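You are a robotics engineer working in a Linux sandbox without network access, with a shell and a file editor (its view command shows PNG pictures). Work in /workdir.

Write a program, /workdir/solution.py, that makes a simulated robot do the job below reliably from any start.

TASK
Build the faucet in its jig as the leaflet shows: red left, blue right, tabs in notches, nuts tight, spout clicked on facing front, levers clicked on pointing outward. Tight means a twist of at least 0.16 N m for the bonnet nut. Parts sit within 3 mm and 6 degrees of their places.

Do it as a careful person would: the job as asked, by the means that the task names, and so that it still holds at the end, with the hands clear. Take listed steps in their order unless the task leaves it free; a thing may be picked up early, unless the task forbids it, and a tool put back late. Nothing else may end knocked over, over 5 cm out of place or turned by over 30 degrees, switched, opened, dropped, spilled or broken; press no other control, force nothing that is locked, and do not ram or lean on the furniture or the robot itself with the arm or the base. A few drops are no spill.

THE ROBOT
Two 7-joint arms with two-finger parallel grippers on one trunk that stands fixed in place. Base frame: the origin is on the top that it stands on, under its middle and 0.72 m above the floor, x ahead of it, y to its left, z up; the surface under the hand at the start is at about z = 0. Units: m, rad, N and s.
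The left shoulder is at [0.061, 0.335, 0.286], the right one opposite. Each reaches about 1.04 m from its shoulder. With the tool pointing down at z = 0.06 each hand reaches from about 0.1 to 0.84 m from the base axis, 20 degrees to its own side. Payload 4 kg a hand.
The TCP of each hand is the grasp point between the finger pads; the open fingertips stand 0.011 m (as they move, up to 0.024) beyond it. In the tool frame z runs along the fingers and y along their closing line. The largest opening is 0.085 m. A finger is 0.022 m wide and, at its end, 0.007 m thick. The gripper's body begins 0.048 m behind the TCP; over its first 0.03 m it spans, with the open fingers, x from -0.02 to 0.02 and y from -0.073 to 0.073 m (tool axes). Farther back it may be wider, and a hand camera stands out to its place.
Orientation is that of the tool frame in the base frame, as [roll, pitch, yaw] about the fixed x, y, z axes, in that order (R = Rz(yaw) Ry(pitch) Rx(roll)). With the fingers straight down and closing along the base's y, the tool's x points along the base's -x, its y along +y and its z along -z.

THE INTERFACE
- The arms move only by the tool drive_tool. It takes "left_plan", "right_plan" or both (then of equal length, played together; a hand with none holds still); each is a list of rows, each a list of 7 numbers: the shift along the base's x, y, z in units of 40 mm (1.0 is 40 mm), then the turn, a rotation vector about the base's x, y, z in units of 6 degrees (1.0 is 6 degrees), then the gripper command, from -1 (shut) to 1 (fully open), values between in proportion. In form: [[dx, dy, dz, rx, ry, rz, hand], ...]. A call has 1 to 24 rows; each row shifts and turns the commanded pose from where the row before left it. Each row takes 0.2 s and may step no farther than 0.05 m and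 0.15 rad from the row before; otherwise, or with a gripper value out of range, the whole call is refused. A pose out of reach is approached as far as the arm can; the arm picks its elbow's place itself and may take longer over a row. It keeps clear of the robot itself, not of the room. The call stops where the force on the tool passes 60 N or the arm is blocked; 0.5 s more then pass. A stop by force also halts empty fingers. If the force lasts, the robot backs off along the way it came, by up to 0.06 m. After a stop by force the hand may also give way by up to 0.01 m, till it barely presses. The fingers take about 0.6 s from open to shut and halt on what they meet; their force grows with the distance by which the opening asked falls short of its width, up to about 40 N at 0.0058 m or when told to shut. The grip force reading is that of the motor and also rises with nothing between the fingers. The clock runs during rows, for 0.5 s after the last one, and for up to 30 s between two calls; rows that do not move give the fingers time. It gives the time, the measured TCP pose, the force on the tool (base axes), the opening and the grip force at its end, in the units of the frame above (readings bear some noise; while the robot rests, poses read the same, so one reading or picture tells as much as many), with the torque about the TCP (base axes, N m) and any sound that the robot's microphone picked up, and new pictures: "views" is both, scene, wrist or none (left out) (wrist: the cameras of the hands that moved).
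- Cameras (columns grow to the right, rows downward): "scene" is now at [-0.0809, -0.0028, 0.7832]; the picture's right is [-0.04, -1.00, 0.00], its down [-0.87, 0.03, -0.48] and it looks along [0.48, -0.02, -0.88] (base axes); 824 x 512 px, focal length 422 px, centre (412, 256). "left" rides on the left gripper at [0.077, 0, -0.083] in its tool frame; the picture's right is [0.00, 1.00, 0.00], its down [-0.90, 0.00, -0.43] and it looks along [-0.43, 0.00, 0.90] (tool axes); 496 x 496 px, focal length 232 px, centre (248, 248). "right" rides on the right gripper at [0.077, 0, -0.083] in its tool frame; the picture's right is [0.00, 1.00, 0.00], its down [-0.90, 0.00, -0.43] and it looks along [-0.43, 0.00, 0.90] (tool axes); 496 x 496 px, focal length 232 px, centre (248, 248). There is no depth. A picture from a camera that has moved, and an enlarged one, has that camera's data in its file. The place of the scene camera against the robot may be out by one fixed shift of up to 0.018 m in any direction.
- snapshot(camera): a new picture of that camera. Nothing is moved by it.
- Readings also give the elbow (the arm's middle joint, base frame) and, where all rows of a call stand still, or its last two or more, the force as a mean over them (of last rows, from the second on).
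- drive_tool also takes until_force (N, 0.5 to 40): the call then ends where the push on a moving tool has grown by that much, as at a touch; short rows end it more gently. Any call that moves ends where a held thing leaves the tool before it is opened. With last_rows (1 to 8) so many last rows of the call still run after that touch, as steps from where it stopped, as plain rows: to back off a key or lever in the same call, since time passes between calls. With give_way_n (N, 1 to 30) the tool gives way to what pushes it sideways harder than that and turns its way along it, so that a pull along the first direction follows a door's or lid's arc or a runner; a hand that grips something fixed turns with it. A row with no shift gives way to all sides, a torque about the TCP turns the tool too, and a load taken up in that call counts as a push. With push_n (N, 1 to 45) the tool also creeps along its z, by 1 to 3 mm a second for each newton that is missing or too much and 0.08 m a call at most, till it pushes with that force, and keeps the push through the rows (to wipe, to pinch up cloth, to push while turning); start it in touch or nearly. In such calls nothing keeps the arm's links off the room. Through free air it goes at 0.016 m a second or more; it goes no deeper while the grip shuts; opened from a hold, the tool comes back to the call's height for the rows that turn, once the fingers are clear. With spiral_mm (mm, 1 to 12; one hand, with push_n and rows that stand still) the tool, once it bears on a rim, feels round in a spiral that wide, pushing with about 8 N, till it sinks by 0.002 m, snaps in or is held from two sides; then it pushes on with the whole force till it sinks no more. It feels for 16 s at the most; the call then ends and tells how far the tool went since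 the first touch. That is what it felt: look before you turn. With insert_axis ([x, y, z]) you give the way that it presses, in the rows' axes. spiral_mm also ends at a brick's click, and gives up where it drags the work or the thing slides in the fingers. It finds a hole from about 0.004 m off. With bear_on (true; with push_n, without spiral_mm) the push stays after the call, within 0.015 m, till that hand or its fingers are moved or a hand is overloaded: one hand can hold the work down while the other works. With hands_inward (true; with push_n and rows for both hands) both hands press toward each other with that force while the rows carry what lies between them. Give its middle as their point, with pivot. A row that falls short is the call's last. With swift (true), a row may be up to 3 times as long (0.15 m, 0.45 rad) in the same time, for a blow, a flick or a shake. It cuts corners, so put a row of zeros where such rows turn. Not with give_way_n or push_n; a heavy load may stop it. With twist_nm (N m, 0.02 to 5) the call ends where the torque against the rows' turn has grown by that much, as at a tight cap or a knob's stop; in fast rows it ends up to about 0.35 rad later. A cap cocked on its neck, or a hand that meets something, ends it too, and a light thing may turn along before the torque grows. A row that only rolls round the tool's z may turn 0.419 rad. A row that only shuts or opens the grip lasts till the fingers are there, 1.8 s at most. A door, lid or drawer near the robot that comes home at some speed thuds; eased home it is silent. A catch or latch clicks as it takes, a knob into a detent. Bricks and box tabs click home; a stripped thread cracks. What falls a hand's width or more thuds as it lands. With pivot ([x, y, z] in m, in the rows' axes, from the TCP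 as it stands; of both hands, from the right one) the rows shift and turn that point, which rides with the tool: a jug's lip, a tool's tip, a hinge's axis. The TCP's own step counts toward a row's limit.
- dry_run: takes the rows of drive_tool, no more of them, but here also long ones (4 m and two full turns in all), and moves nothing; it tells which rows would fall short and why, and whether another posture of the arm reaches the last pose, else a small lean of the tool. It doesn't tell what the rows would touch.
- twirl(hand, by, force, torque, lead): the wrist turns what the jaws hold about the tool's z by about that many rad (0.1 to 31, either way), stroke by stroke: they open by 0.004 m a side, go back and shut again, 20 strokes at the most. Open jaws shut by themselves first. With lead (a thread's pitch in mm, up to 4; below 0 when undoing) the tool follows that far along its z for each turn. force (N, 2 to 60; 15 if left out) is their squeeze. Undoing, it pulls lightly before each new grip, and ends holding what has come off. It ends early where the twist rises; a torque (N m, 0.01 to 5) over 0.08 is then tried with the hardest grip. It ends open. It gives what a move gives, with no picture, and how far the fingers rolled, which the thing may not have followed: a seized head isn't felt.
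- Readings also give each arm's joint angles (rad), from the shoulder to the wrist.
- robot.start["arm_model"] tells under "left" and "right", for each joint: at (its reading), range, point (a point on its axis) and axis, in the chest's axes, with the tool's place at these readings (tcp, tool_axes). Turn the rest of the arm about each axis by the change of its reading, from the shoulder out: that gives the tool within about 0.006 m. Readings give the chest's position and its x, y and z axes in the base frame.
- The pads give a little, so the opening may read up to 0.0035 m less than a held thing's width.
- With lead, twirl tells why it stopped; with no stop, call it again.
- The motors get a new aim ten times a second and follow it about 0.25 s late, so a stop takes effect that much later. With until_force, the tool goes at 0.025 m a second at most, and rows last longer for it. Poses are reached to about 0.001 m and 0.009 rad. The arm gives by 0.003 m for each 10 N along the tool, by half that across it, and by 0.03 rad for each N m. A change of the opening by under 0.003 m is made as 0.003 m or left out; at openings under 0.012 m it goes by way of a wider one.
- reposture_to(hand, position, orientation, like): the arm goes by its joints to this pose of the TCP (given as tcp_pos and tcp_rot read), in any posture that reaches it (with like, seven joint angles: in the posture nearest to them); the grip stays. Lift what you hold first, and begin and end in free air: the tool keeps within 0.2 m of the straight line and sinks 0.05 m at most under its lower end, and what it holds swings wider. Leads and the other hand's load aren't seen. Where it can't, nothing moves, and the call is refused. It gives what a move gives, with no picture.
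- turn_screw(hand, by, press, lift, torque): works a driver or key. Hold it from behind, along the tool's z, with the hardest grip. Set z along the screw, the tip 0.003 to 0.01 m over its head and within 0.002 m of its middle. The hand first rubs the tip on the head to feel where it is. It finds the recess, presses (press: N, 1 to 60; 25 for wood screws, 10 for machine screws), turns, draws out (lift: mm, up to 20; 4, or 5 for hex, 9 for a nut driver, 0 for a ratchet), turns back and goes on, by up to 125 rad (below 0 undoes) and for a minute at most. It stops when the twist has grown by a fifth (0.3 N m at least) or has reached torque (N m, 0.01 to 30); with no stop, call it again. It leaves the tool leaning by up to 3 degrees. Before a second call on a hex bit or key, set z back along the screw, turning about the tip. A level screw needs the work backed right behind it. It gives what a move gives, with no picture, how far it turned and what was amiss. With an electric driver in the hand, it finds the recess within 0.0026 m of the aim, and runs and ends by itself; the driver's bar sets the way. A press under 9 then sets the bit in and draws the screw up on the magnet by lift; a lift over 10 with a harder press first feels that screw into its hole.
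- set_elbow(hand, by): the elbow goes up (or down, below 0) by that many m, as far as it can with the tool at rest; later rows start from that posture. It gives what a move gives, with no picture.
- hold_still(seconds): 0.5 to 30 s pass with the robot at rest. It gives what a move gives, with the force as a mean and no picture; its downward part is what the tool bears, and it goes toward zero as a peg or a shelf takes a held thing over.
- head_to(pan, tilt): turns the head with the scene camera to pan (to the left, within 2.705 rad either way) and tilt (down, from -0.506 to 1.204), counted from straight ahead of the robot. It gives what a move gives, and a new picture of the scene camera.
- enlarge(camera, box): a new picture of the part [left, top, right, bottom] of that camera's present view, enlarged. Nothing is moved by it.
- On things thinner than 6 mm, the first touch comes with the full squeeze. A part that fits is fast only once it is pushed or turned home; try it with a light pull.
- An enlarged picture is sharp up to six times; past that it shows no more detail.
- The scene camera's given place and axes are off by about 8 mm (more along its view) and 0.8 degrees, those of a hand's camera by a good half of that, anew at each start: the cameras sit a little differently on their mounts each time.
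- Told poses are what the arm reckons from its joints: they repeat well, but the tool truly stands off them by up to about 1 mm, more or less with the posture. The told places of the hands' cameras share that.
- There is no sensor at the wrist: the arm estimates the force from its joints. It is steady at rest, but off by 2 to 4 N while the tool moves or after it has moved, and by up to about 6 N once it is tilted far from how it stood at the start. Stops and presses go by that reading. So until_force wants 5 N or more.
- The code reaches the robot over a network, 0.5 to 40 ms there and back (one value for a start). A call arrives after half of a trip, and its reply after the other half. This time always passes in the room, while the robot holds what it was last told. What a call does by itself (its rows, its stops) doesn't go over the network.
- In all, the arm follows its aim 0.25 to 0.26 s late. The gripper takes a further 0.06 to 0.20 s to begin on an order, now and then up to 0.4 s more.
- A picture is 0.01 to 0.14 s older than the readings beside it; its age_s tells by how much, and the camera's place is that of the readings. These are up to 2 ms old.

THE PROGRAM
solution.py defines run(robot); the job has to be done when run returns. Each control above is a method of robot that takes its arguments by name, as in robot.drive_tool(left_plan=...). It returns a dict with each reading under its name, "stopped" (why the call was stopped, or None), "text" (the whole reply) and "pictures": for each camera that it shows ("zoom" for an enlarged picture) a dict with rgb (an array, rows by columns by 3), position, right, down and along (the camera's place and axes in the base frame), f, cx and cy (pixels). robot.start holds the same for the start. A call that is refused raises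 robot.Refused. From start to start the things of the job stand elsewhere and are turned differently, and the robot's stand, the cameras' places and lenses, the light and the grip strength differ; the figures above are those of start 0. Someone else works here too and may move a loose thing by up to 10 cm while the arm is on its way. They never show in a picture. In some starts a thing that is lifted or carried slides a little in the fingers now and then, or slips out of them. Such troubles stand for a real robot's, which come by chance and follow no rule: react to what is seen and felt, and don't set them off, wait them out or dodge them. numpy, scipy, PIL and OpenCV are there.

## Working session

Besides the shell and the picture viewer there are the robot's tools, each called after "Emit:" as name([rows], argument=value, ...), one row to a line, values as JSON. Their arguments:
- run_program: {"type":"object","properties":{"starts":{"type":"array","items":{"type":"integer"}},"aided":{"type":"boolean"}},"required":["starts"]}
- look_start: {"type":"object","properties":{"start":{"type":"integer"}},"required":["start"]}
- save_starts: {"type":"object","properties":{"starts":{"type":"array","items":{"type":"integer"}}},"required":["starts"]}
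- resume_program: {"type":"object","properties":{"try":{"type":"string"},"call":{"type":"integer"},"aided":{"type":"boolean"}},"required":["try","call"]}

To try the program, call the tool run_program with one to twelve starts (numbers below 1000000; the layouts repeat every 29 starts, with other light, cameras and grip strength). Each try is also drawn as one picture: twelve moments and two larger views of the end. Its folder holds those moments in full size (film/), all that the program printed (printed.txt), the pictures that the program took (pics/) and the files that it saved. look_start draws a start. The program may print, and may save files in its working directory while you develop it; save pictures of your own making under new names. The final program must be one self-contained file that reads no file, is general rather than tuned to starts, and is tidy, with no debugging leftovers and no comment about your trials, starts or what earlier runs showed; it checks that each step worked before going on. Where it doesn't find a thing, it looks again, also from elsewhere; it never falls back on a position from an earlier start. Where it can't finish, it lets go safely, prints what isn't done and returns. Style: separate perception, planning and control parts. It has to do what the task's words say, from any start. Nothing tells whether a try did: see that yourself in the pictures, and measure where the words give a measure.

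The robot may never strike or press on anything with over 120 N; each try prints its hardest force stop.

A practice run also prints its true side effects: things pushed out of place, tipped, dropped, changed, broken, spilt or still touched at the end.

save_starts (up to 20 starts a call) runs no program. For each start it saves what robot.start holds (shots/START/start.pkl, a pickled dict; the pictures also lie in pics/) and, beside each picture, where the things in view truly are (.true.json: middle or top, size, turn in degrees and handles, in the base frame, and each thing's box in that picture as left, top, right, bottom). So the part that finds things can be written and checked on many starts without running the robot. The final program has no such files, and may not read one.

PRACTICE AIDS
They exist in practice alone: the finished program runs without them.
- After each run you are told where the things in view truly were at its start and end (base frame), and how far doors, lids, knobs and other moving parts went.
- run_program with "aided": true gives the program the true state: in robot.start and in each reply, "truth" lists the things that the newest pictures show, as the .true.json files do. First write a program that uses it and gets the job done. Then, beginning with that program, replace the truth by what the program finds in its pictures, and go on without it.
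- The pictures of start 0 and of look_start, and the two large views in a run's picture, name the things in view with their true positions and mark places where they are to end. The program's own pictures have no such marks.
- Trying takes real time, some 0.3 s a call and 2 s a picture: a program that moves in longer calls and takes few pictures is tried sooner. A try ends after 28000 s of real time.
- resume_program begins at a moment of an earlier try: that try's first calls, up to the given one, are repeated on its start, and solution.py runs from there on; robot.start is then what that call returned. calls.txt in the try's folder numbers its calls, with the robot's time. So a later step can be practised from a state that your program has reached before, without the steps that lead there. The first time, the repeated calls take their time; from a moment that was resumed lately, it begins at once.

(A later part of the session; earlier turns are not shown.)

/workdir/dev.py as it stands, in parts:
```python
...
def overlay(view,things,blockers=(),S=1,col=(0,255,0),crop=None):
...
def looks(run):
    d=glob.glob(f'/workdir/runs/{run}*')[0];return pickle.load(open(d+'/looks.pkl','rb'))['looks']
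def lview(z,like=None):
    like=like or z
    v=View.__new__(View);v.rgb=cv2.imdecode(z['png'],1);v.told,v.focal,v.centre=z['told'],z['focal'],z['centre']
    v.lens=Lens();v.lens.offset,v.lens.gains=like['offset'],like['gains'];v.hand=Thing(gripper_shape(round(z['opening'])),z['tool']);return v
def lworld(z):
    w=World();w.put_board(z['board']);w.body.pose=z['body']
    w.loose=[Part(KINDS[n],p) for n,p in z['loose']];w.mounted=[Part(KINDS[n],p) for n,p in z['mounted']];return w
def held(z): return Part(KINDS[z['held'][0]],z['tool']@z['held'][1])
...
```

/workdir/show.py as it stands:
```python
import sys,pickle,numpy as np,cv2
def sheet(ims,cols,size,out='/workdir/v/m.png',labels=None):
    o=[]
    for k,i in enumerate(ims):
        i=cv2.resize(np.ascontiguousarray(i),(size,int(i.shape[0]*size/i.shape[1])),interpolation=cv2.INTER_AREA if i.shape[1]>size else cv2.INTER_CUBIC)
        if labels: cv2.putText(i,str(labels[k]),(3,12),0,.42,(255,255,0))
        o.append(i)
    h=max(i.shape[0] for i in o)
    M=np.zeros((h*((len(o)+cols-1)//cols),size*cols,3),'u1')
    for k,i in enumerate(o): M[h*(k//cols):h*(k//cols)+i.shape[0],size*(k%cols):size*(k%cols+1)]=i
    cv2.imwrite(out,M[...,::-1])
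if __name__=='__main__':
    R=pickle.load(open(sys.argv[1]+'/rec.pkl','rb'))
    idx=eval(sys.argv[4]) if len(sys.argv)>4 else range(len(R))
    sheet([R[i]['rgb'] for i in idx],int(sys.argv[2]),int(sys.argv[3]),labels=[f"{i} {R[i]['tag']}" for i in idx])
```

```bash
cd /workdir && cat > lg.sh <<'E'
#!/bin/bash
# lg.sh run from-pattern [lines] : compact log
f=$(ls -d /workdir/runs/$1*|head -1)/log.txt
grep -v "settle a\|dry_run every\|refit_body${LOOKS:+XX}" $f | { [ -n "$LOOKS" ] && cat || grep -v "<look"; } | sed 's/stopped in row [0-9]* ([a-z]* hand): //; s/the force on the tool changed by.*/TOUCH/; s/drive_tool //; s/  */ /g; s/\[ /[/g' | cut -c1-170 | sed -n "/$2/,\$p" | head -${3:-60}
E
chmod +x lg.sh; ./lg.sh 020_start4 "^ *694 press" 60; echo; ./lg.sh 020_start1 "fill right bell" 22 | grep -v "^ *[0-9]* inspect";  echo ...; ./lg.sh 020_start1 "fill lift rod" 130; grep "settle a" runs/020_start4/log.txt | sed 's/  */ /g' | sed -n 1,40p
```

```text
 694 press
 703 . {'until_force': 35} t 1053.7 [471.8 62.5 158.6] F [-2.4 0. 2.5] w 0.0 TOUCH
 704 examine
 714 <locate red lever 0.64 [470.8 63. 110.3 0. 0.8] ERR[-0. 0.3 -2.1 0. 0.8] 
 714 <examine off place [0.5 -3. 0.1 0.3] fast True ERR[-0. 0.3 -2.1 0. 0.8] (8.2s)
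 714 press
 723 . {'until_force': 40} t 1083.2 [470.8 62. 158.3] F [-0.4 -0.4 0.6] w 0.0 TOUCH
 724 . {'push_n': 45} t 1085.7 [470.9 61.8 158.1] F [-11.7 6.6 44.6] w 0.0 None 
 725 examine
 734 <locate red lever 0.41 [471.3 62.4 111.4 0. 0.6] ERR[0.5 -0.4 -1. 0. 0.6] 
 734 <examine off place [0.2 -1.9 0.1 0.1] fast True ERR[0.5 -0.4 -1. 0. 0.6] (8.6s)
 734 fill right lever ==================== t 1101.7 cpu 145.26 wait 2147.89
 734 inspect
 739 <locate blue lever 0.47 [194.9 77.1 10.3 0. -89.6] ERR[0. -0.1 -1.1 0. 0.4] (1.1s)
 740 <plan_step mounts True cost 1.91 pitch 0 open 36.8 36.8 [194.9 77.1 39. -0. -0. 90.4] [369.4 61.3 141.9 0.1 -0.1 0.5] 
 740 take
 743 <quality 0.66 [195.2 77.2 10.2 0.2 -90.3] ERR[0. 0.1 -1.2 0.2 -0.3] 
 749 . {'until_force': 9} t 1118.8 [195.1 77.2 38.8] F [0. -1.4 -0.9] w 37.2 None 
 750 <take opening 22.9 of 22.8 
 752 insert
 755 <fit_in_hand 0.67 change [-0.2 0.2 -0.1] [0.1 -0.3 0.1] ERR[0.6 -0.3 -1.7 -0.5 0.3] 
 759 <hold_at miss [0.5 -0.4 0.1] [0.2 -0.3 -0.1] 
 760 . {'until_force': 6} t 1131.4 [369.3 60.9 140.6] F [-0.5 1.7 1. ] w 22.9 None 
 760 <push_on at [0.2 -1.2 0.3 -0.1] 
 760 drive_home
 761 . {'until_force': 12} t 1132.8 [369.3 60.9 140.3] F [0. 0.6 -0.8] w 22.9 TOUCH
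 763 examine
 771 <locate blue lever 0.6 [368.8 61.1 112.3 0. 179.9] ERR[-0.4 0.1 -1.2 0. -0.1] 
 771 <examine off place [0.5 -0.9 0.1 -0.6] fast False ERR[-0.4 0.1 -1.2 0. -0.1] (9.3s)
 771 press
 779 . {'until_force': 35} t 1164.2 [369.4 60.8 158.5] F [-0.1 -0.2 0.7] w 0.0 TOUCH
 780 examine
 787 <locate blue lever 0.55 [369.2 61.1 111.2 0. 180. ] ERR[0. 0.1 -1.2 0. -0. ] 
 787 <examine off place [0.2 -1.7 0.2 -0.6] fast True ERR[0. 0.1 -1.2 0. -0. ] (8.6s)
 787 make_safe
 789 END cpu 164.92 wait 2276.68 real 2443.78

 312 fill right bell ==================== t 607.9 cpu 60.04 wait 1345.4
 316 <locate bell 0.64 [265.1 -8.7 13. 0. 57.8] ERR[0.1 -0.6 1. 0. 0. ] 
 317 <plan_step mounts True cost 0.52 pitch 0 open 57.4 57.4 [265.1 -8.6 47.8 -0. -0. 117.8] [369.2 61.2 98.9 -0.1 -0. 135.5] 
 317 take
 320 <quality 0.66 [265.3 -8.2 13. 0.3 57.8] ERR[0.4 -0.3 1. 0.3 0. ] 
 326 . {'until_force': 9} t 621.0 [265.6 -7.9 47.6] F [1.2 -0.1 -0.5] w 57.1 None 
 333 SETBACK take the fingers did not close on the part
 333 make_safe
 339 <locate bell 0.58 [264.9 -8.4 11.6 0. -6. ] ERR[-0.1 -0.4 -0.4 0. 0. ] 
 340 <plan_step mounts True cost 0.54 pitch 0 open 57.4 57.4 [264.9 -8.4 46.4 -0. 0. 114. ] [369.2 61.2 98.9 -0.1 -0. 135.5] 
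 340 take
 343 <quality 0.65 [264.5 -7.7 11.7 0.2 -6. ] ERR[-0.4 0.3 -0.3 0.2 0. ] 
 349 . {'until_force': 9} t 643.1 [264.8 -7.9 46.1] F [-1.7 0.3 -0.1] w 57.1 None 
 354 SETBACK take the fingers did not close on the part
 354 make_safe
 360 <locate bell 0.6 [264.8 -8.4 12.3 0. 57.1] ERR[-0.2 -0.4 0.3 0. 0. ] 
 361 <plan_step mounts True cost 0.53 pitch 0 open 57.4 57.4 [264.8 -8.4 47.1 -0. -0. 117.1] [369.2 61.2 98.9 -0.1 -0. 135.5] 
 361 take
 364 <quality 0.65 [264.9 -7.5 12.4 0.2 57.3] ERR[-0.1 0.4 0.4 0.2 0. ] 
...
 500 fill lift rod ==================== t 801.3 cpu 72.68 wait 1622.19
 500 inspect
 504 <locate rod 0.76 [639.9 -53.3 12.5 0. 179.6] ERR[-0.1 -0.3 0.5 0. 0. ] 
 505 <plan_step mounts True cost 0.94 pitch 10 open 27.6 27.6 [637.6 -52. 96.2 -5.1 -8.6 149.6] [418.1 40.5 148.2 -7. -7.1 135.6] 
 505 take
 508 <quality 0.67 [639.8 -53.1 12.5 0.1 179.6] ERR[-0.3 -0. 0.5 0.1 0. ] 
 514 . {'until_force': 9} t 816.9 [638.1 -51.2 96.5] F [-1.4 0.9 -0.9] w 27.5 None 
 519 <take opening 13.6 of 13.6 
 521 insert
 524 <fit_in_hand 0.77 change [-0.3 -0.2 -0.3] [0. 0.1 -0. ] ERR[-0.3 -0.2 0.6 0.2 0. ] 
 527 <hold_at miss [0.1 0. 0.7] [-0. -0.2 0.1] 
 528 . {'until_force': 6} t 831.1 [418.4 40. 147.7] F [-1. 0.1 2.4] w 13.3 None 
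 528 <push_on at [0.2 -0.2 0.2 0. ] 
 528 drive_home
 530 examine
 536 <locate rod 0.19 [419.4 38.6 73. 2.5 167.6] ERR[-2. -1.4 8.9 -1.5 0. ] 
 536 SETBACK examine the part is not to be seen at its place
 536 make_safe
 536 inspect
 541 <locate rod 0.75 [420.3 38.1 64.8 4.1 0.4] ERR[0.3 -0.2 0.7 0.1 0. ] 
 541 examine
 546 <locate rod 0.66 [420.1 37.9 64.7 4.4 -0.3] ERR[0.2 -0.1 0.6 0.4 0. ] 
 546 <examine off place [0.8 0.3 4.4 0. ] fast False ERR[0.2 -0.1 0.6 0.4 0. ] (7.5s)
 546 fill spout ==================== t 861.5 cpu 87.56 wait 1709.58
 546 inspect
 551 <locate spout 0.45 [459.9 -58.6 12.7 0. 179.9] ERR[0. -0.5 -0.6 0. -0.1] 
 552 <plan_step mounts True cost 0.36 pitch 0 open 34.8 34.8 [459.9 -58.6 104.6 -0. -0. 179.9] [420.3 61.6 178.2 -0. 0. 90.6] 
 552 take
 555 <quality 0.41 [460.1 -57.9 12.6 0.3 -179.8] ERR[0.4 0.2 -0.5 0.3 0.2] 
 558 . {'until_force': 9} t 877.5 [460.7 -57.3 104.3] F [-0.4 1. -1.5] w 35.4 None 
 563 <take opening 20.7 of 20.8 
 565 insert
 569 <fit_in_hand 0.55 change [-0.9 0.2 1.1] [-0.4 -0.3 -0.3] ERR[-0. -0.2 -1.5 0.2 0.4] 
 573 <hold_at miss [-0.4 -0.7 -0.4] [0.2 0. -0.2] 
 574 . {'until_force': 6} t 894.8 [419.8 61.2 179.7] F [-0.6 0.4 -0.6] w 20.7 TOUCH
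 574 <push_on at [0.2 0.5 0.2 -0.2] 
 574 drive_home
 575 . {'until_force': 22} t 897.0 [419.7 61.4 178.5] F [0.1 0.2 -0.4] w 20.7 TOUCH
 577 examine
 583 <locate spout 0.43 [420. 61.4 86.2 0. 90.1] ERR[-0.1 -0.7 -2.1 0. 0.1] 
 583 <examine off place [0.5 -0.2 0. -0.8] fast True ERR[-0.1 -0.7 -2.1 0. 0.1] (3.4s)
 583 fill left lever ==================== t 908.2 cpu 92.08 wait 1794.96
 583 inspect
 588 <locate red lever 0.63 [135. 76.7 10.5 0. -90.4] ERR[-0.2 -0.5 -0.9 0. -0.4] 
 589 <plan_step mounts True cost 0.39 pitch 0 open 36.8 36.8 [135. 76.7 39.2 -0. 0. 89.6] [471.3 61.8 142.6 -0. 0. 180.9] 
 589 take
 592 <quality 0.67 [135.1 77.2 10.3 0.4 -90.2] ERR[0.1 0.1 -1. 0.4 -0.2] 
 597 . {'until_force': 9} t 925.7 [135.1 77.4 38.6] F [0.1 0.3 -2.2] w 36.7 None 
 598 <take opening 22.8 of 22.8 
 600 insert
 604 <fit_in_hand 0.69 change [-0.3 0.2 0.2] [-0.1 0.1 -0.5] ERR[-0.4 0.4 -1.1 0.3 0.3] 
 608 <hold_at miss [0.3 -0.2 -0. ] [-0. -0.3 0.4] 
 609 . {'until_force': 6} t 940.9 [471.1 61.8 140.6] F [-0.7 1.5 -1.2] w 22.8 None 
 609 <push_on at [0.4 -2. 0.3 0.4] 
 609 drive_home
 610 . {'until_force': 12} t 942.4 [471.1 61.9 140.6] F [-0.2 0.6 -1.6] w 22.8 TOUCH
 612 examine
 619 <locate red lever 0.61 [471.1 61.5 113.5 4.7 1.8] ERR[0.1 -0.3 0.2 -1.3 -0.2] 
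 619 <examine off place [0.3 -0.5 4.7 1.5] fast False ERR[0.1 -0.3 0.2 -1.3 -0.2] (8.5s)
 619 press
 625 . {'until_force': 35} t 969.5 [472.4 62.4 158.5] F [-1.4 1.7 1.3] w 0.0 TOUCH
 626 examine
 634 <locate red lever 0.43 [471. 61.6 112.1 0. 1.6] ERR[0.1 -0.8 -0.3 0. 0.6] 
 634 <examine off place [0.3 -1.9 0. 1.4] fast True ERR[0.1 -0.8 -0.3 0. 0.6] (5.8s)
 634 fill right lever ==================== t 981.9 cpu 107.93 wait 1915.73
 634 inspect
 639 <locate blue lever 0.61 [195. 76.7 10.3 0. -90.7] ERR[-0.3 -0.5 -1.2 0. -0.7] 
 640 <plan_step mounts True cost 1.97 pitch 0 open 36.8 36.8 [195. 76.7 39. -0. -0. 89.3] [369.3 61.1 142.8 -0. 0. 0.2] 
 640 take
 643 <quality 0.66 [195.2 77.2 10.1 0.3 -90.2] ERR[0.2 0.1 -1.2 0.3 -0.2] 
 649 . {'until_force': 9} t 998.7 [195.5 77.9 39. ] F [-0.4 0.3 -2.2] w 36.7 None 
 651 <take opening 22.8 of 22.8 
 653 insert
 655 . {} t 1004.5 [195.4 76.7 165.3] F [0.8 1.9 -2. ] w 0.0 the held thing left the tool; the comman 
 655 SETBACK insert the part slipped out of the fingers
 655 make_safe
 656 inspect
 662 <locate blue lever 0.02 [172.3 37.5 145.4 28.8 17.3] ERR[-28.9 5.3 123.9 -61.2 0. ] 
 662 <locate blue lever 0.06 [211.3 40.9 138.9 97.7 142.4] ERR[-42.3 4.6 114.1 7.7 0. ] (1.5s)
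 662 survey
 679 spot_parts
 679 <locate blue lever 0.03 [196.4 73.1 2.2 0. -95.6] ERR[-32.9 8. -6.2 -90. 0. ] 
 679 <locate blue lever 0.02 [134. 79.7 5.7 0. -84.7] ERR[-90.8 14.7 -2.8 -90. 0. ] 
 679 <spot_parts [] 
 679 spot_parts
 679 <locate blue lever 0.03 [196.4 73.1 2.2 0. -95.6] ERR[-32.9 8. -6.2 -90. 0. ] 
 679 <locate blue lever 0.02 [134. 79.7 5.7 0. -84.7] ERR[-90.8 14.7 -2.8 -90. 0. ] 
 679 <spot_parts [] 
 693 spot_parts
 693 <locate blue lever 0.03 [196.6 75.7 5.6 0. -89. ] ERR[-30. 10.5 -2.8 -90. 0. ] 
 693 <locate blue lever 0.02 [129.1 79.2 13.4 6.8 -82. ] ERR[-93. 14.2 4.3 -83.2 0. ] 
 693 <spot_parts [] 
 693 spot_parts
 693 <locate blue lever 0.03 [196.6 75.7 5.6 0. -89. ] ERR[-30. 10.5 -2.8 -90. 0. ] 
 693 <locate blue lever 0.02 [129.1 79.2 13.4 6.8 -82. ] ERR[-93. 14.2 4.3 -83.2 0. ] 
 693 <spot_parts [] 
 707 spot_parts
 707 <locate blue lever 0.03 [192.4 75.4 4.9 13.2 -86.7] ERR[-31.6 13. 0.5 -76.8 0. ] 
 707 <locate blue lever 0.03 [140.4 79.9 10.3 0. -90.4] ERR[-86.8 14.7 1.9 -90. 0. ] 
 707 <spot_parts [] 
 707 spot_parts
 707 <locate blue lever 0.03 [192.4 75.4 4.9 13.2 -86.7] ERR[-31.6 13. 0.5 -76.8 0. ] 
 707 <locate blue lever 0.03 [140.4 79.9 10.3 0. -90.4] ERR[-86.8 14.7 1.9 -90. 0. ] 
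 707 <spot_parts [] 
 707 SETBACK survey no loose blue lever is to be seen
 707 make_safe
 707 survey
 722 spot_parts
 722 <locate blue lever 0.03 [196.1 73.8 5.4 0. -94.4] ERR[-32.8 8.7 -3. -90. 0. ] 
 722 <locate blue lever 0.03 [131.8 75.4 2.6 11.7 -82.9] ERR[-91.3 13.2 -1.7 -78.3 0. ] 
 722 <spot_parts [] 
 722 spot_parts
 722 <locate blue lever 0.03 [196.1 73.8 5.4 0. -94.4] ERR[-32.8 8.7 -3. -90. 0. ] 
 722 <locate blue lever 0.03 [131.8 75.4 2.6 11.7 -82.9] ERR[-91.3 13.2 -1.7 -78.3 0. ] 
 722 <spot_parts [] 
 735 spot_parts
 735 <locate blue lever 0.03 [196.3 76.7 8. 0. -88.5] ERR[-30. 11.6 -0.4 -90. 0. ] 
 735 <locate blue lever 0.02 [129.5 78.9 13.4 6.2 -82.3] ERR[-92.9 13.9 4.4 -83.8 0. ] 
 735 <spot_parts [] 
 735 spot_parts
 735 <locate blue lever 0.03 [196.3 76.7 8. 0. -88.5] ERR[-30. 11.6 -0.4 -90. 0. ] 
 735 <locate blue lever 0.02 [129.5 78.9 13.4 6.2 -82.3] ERR[-92.9 13.9 4.4 -83.8 0. ] 
 735 <spot_parts [] 
 750 spot_parts
 750 <locate blue lever 0.03 [193.4 74.9 3.3 11.9 -86.6] ERR[-31.4 12.7 -0.8 -78.1 0. ] 
 750 <locate blue lever 0.04 [138.6 79.5 2.2 0. -97.6] ERR[-91.6 14.5 -6.2 -90. 0. ] 
 750 <spot_parts [] 
 750 spot_parts
 750 <locate blue lever 0.03 [193.4 74.9 3.3 11.9 -86.6] ERR[-31.4 12.7 -0.8 -78.1 0. ] 
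 750 <locate blue lever 0.04 [138.6 79.5 2.2 0. -97.6] ERR[-91.6 14.5 -6.2 -90. 0. ] 
 45 settle asked [ 0.2 0.2 -0.2] [0. 0. 0.] got [-0.1 0. 0. ] [ 0. -0. -0.] lag [-0.4 -0.6 0.4] [-0.2 -0.2 0.2]
 46 settle asked [ 0.2 0.2 -0.1] [0. 0. 0.] got [0.1 1. 0.2] [ 0. -0. -0.] lag [-0.5 0.2 0.8] [-0.2 -0.2 0.2]
 47 settle asked [ 0.1 -0.5 -0.2] [0. 0. 0.] got [ 0.1 -1.4 0. ] [ 0. -0. -0.] lag [-0.5 -0.7 1. ] [-0.2 -0.2 0.2]
 48 settle asked [ 0.1 0.3 -0.2] [0. 0. 0.] got [ 0. 0.1 -0.8] [ 0. -0. -0.] lag [-0.6 -0.9 0.4] [-0.2 -0.2 0.2]
 50 settle asked [-0.7 0.1 0.1] [0. 0. 0.] got [-1.1 0.6 -0.3] [ 0. -0. -0.] lag [-0.1 0. 0.3] [-0.2 -0.2 0.2]
 51 settle asked [ 0.3 -0.4 0.3] [0. 0. 0.] got [ 0.4 -1. 0.8] [ 0. -0. -0.] lag [ 0.1 -0.6 0.9] [-0.2 -0.2 0.2]
 52 settle asked [-0. 0.3 -0.2] [0. 0. 0.] got [ 0.1 0.1 -0.1] [ 0. -0. -0.] lag [ 0.2 -0.8 1. ] [-0.2 -0.2 0.2]
 53 settle asked [-0.1 0.2 -0.2] [0. 0. 0.] got [0. 0. 0.2] [ 0. -0. -0.] lag [ 0.3 -1. 1.4] [-0.2 -0.2 0.2]
 60 settle asked [-1.1 -0. -8.5] [ 0. -0. 0.] got [-2.1 -0.1 -8.8] [ 0.1 0. -0.1] lag [-0.3 0.2 0.4] [-0.1 -0.3 -0.2]
 61 settle asked [1. 0.2 0.2] [-0.3 0.3 0.2] got [ 1.4 -0.2 0.9] [-0.1 -0. 0.5] lag [ 0.1 -0.2 1.1] [ 0. -0.6 0.1]
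 62 settle asked [-0.2 0.2 -0.4] [-0. 0. 0.] got [-0.2 0.4 -0.4] [0.1 0.1 0. ] lag [0.2 0. 1.1] [ 0.1 -0.5 0.1]
 84 settle asked [-1.6 -0.4 0.5] [-0.4 -0.3 0.6] got [-1. 0.3 1.4] [-0.6 0. 0.6] lag [1.2 0.7 0.6] [-0. 0.2 -0. ]
 85 settle asked [-0.3 -0.4 -0.6] [-0. -0. 0.] got [-1.3 -1. -1.3] [ 0.1 0.1 -0.1] lag [ 0.2 0.1 -0.1] [ 0.1 0.3 -0.1]
 86 settle asked [0.5 0.2 0.2] [-0. -0. 0.] got [ 1.4 0.1 -0.1] [-0. 0. 0.] lag [ 1.1 0. -0.5] [ 0.1 0.3 -0.1]
 87 settle asked [-0.3 0.1 0.3] [-0. -0. 0.] got [-1.2 -0.1 1.2] [-0. -0.2 0. ] lag [ 0.2 -0.2 0.5] [ 0. 0.1 -0.1]
 89 settle asked [ 0.3 -0.3 0.3] [-0. -0. 0.] got [0.1 0.2 0.7] [-0. 0. 0.] lag [ 0.3 0.8 -0.1] [ 0.1 0.3 -0.1]
 90 settle asked [ 0.2 -0.3 -0.3] [-0. -0. 0.] got [-0.2 -1. -0.4] [-0. 0. 0.] lag [-0.1 0.2 -0.2] [ 0.1 0.3 -0.1]
 91 settle asked [0.3 0.3 0. ] [-0. -0. 0.] got [0.1 0. 0. ] [-0. 0. 0.] lag [-0.2 -0.2 -0.2] [ 0.1 0.3 -0.1]
 92 settle asked [0.2 0.3 0. ] [-0. -0. 0.] got [1.3 1.1 0.3] [-0. 0. 0.] lag [0.9 0.7 0.1] [ 0.1 0.3 -0.1]
 99 settle asked [ 0.4 -0.6 -8.1] [-0.4 0.6 -0.5] got [ 0.6 -1.2 -8.4] [-0.4 0.5 -0.5] lag [0.5 0.3 0.1] [ 0.1 -0. -0. ]
 100 settle asked [-0.2 0.4 0.2] [0. 0. 0.] got [-0.2 0. 0.4] [-0. 0. -0.] lag [ 0.6 -0.1 0.3] [ 0.1 -0. -0. ]
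 101 settle asked [-0.1 0.4 -0.1] [0. 0. 0.] got [0.2 1. 0. ] [-0. 0.1 -0. ] lag [0.8 0.5 0.4] [ 0.1 0. -0. ]
 102 settle asked [-0.1 -0.2 -0.1] [0. 0. 0.] got [ 0.1 -0.1 0.2] [ 0. -0.1 0. ] lag [1.1 0.6 0.6] [ 0.1 -0. -0. ]
 116 settle asked [ 0.6 -0.3 -8.4] [0. 0. 0.] got [ 1.5 -0.3 -7.5] [-0.1 -0.1 -0. ] lag [0.3 0.3 0.4] [ 0.1 -0.1 0.3]
 117 settle asked [-0.6 0. -0.7] [0. 0. 0.] got [-1.4 0.4 -1. ] [ 0. 0. -0.] lag [-0.5 0.7 0. ] [ 0.1 -0.1 0.3]
 118 settle asked [ 0.3 -0.2 0. ] [0. 0. 0.] got [ 0.1 0. -0.1] [ 0. 0. -0.] lag [-0.7 0.9 -0.1] [ 0.1 -0.1 0.3]
 119 settle asked [ 0.2 -0.2 0.1] [0. 0. 0.] got [ 0.6 -0.3 0.2] [ 0. 0. -0.] lag [-0.3 0.8 0. ] [ 0.1 -0.1 0.3]
 131 settle asked [ 1. -0.7 -7.7] [0. 0. 0.] got [ 1.2 -0.4 -7.4] [-0. -0. 0.] lag [-0.6 1. -1. ] [ 0. 0.3 -0.1]
 132 settle asked [-0.2 -0.2 -0.2] [0. 0. 0.] got [0. 0. 0.4] [-0. 0. -0.] lag [-0.4 1.2 -0.4] [ 0. 0.3 -0.1]
 133 settle asked [-0.2 -0.2 -0.4] [0. 0. 0.] got [0. 0. 0.] [-0. 0. -0.] lag [-0.2 1.4 0.1] [ 0. 0.3 -0.1]
 134 settle asked [-0.1 -0.2 -0.4] [0. 0. 0.] got [-1. -0.9 -1.4] [-0. 0. -0.] lag [-1.1 0.7 -1. ] [ 0. 0.3 -0.1]
 156 settle asked [ 0.4 -0.2 0.6] [-0. 0. 0.] got [ 0.8 -0.2 0.9] [ 0. 0. -0.] lag [ 0.2 -0.2 -0.3] [-0.1 0.2 -0.1]
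 157 settle asked [-0.3 0. -0.2] [-0. 0. 0.] got [-0.7 0. -0.3] [ 0. 0. -0.] lag [-0.2 -0.2 -0.4] [-0.1 0.2 -0.1]
 158 settle asked [ 0.2 0. -0. ] [-0. 0. 0.] got [ 0.1 0.1 -0.3] [ 0. 0. -0.] lag [-0.3 -0.1 -0.7] [-0.1 0.2 -0.1]
 160 settle asked [-0.4 -0.2 0.1] [-0. 0. 0.] got [0. 0. 0.] [ 0. 0. -0.] lag [ 0.6 0.1 -0.6] [-0.1 0.2 -0.1]
 161 settle asked [-0.2 -0.1 0.1] [-0. 0. 0.] got [-1.2 0.1 0.1] [ 0. 0. -0.] lag [-0.3 0.4 -0.5] [-0.1 0.2 -0.1]
 162 settle asked [ 0.5 -0.2 -0. ] [-0. 0. 0.] got [ 0.3 -1. -0.1] [ 0. 0. -0.] lag [-0.5 -0.5 -0.6] [-0.1 0.2 -0.1]
 163 settle asked [0.3 0.4 0. ] [-0. 0. 0.] got [0.9 0.9 0.1] [ 0. 0. -0.] lag [ 0.1 0.1 -0.6] [-0.1 0.2 -0.1]
 200 settle asked [-0.9 0.7 -0.5] [-0. 0. 0.] got [-1.1 1. -0.5] [-0. -0. 0.1] lag [ 0.1 -0.4 0.5] [-0. 0. -0.1]
 201 settle asked [ 0.1 -0.2 0. ] [-0. 0. 0.] got [-0.2 -0.2 -0.1] [-0. -0. -0.] lag [-0.3 -0.3 0.4] [-0. 0. -0.1]
```

```bash
cd /workdir && export OPENBLAS_NUM_THREADS=1 && LOOKS=1 ./lg.sh 020_start4 "fill left lever" 14 | grep look; LOOKS=1 ./lg.sh 020_start1 "^ *530 examine" 5| grep look; python - <<'E'
from dev import *
L=looks('020_start4');ims=[]
I=[i for i,z in enumerate(L) if 618<z['calls']<650]
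for i in I:
    z=L[i];w=lworld(z);p=held(z) if z['held'] else [p for p in w.loose if p.kind.name=='red lever'][0]
    ims.append(overlay(lview(z),[p]))
L=looks('020_start1')
for z in [z for z in L if 530<z['calls']<537]:
    w=lworld(z);ims.append(overlay(lview(z),[p for p in w.loose if p.kind.name=='rod']))
ims+=[lview(z).rgb for z in L if 662<z['calls']<680][:2]
sheet(ims,4,480)
E
```

```text
 621 <look 104 [182. 148.8 184.7 -0.3 -0.1 119.8] 
 623 <look 105 [37.9 149.7 184.9 -0.5 -0.2 90. ] 
 630 <look 106 [135.2 76.9 84.1 -0.3 0.1 77.7] 
 647 <look 107 [472.4 63.5 165.5 0.2 -0.5 180.7] 
 534 <look 89 [419.5 157.2 201.7 -0.1 -0.1 120.1] 
 536 <look 90 [323.1 60.9 201.5 0.1 -0.2 120.1] 
```

```bash
cd /workdir && wc -l src/*.py && cat build.sh
```

```text
  301 src/a_geometry.py
  250 src/b_shapes.py
  496 src/c_perception.py
  415 src/d_planning.py
  511 src/e_control.py
 1973 total
#!/bin/sh
# ./build.sh: faucet.py and a dev solution.py; ./build.sh final: the clean solution.py
cd /workdir; cat src/[a-z]_*.py > faucet.py
if [ "$1" = final ]; then cp faucet.py solution.py; else cat faucet.py tail.py > solution.py; fi
```

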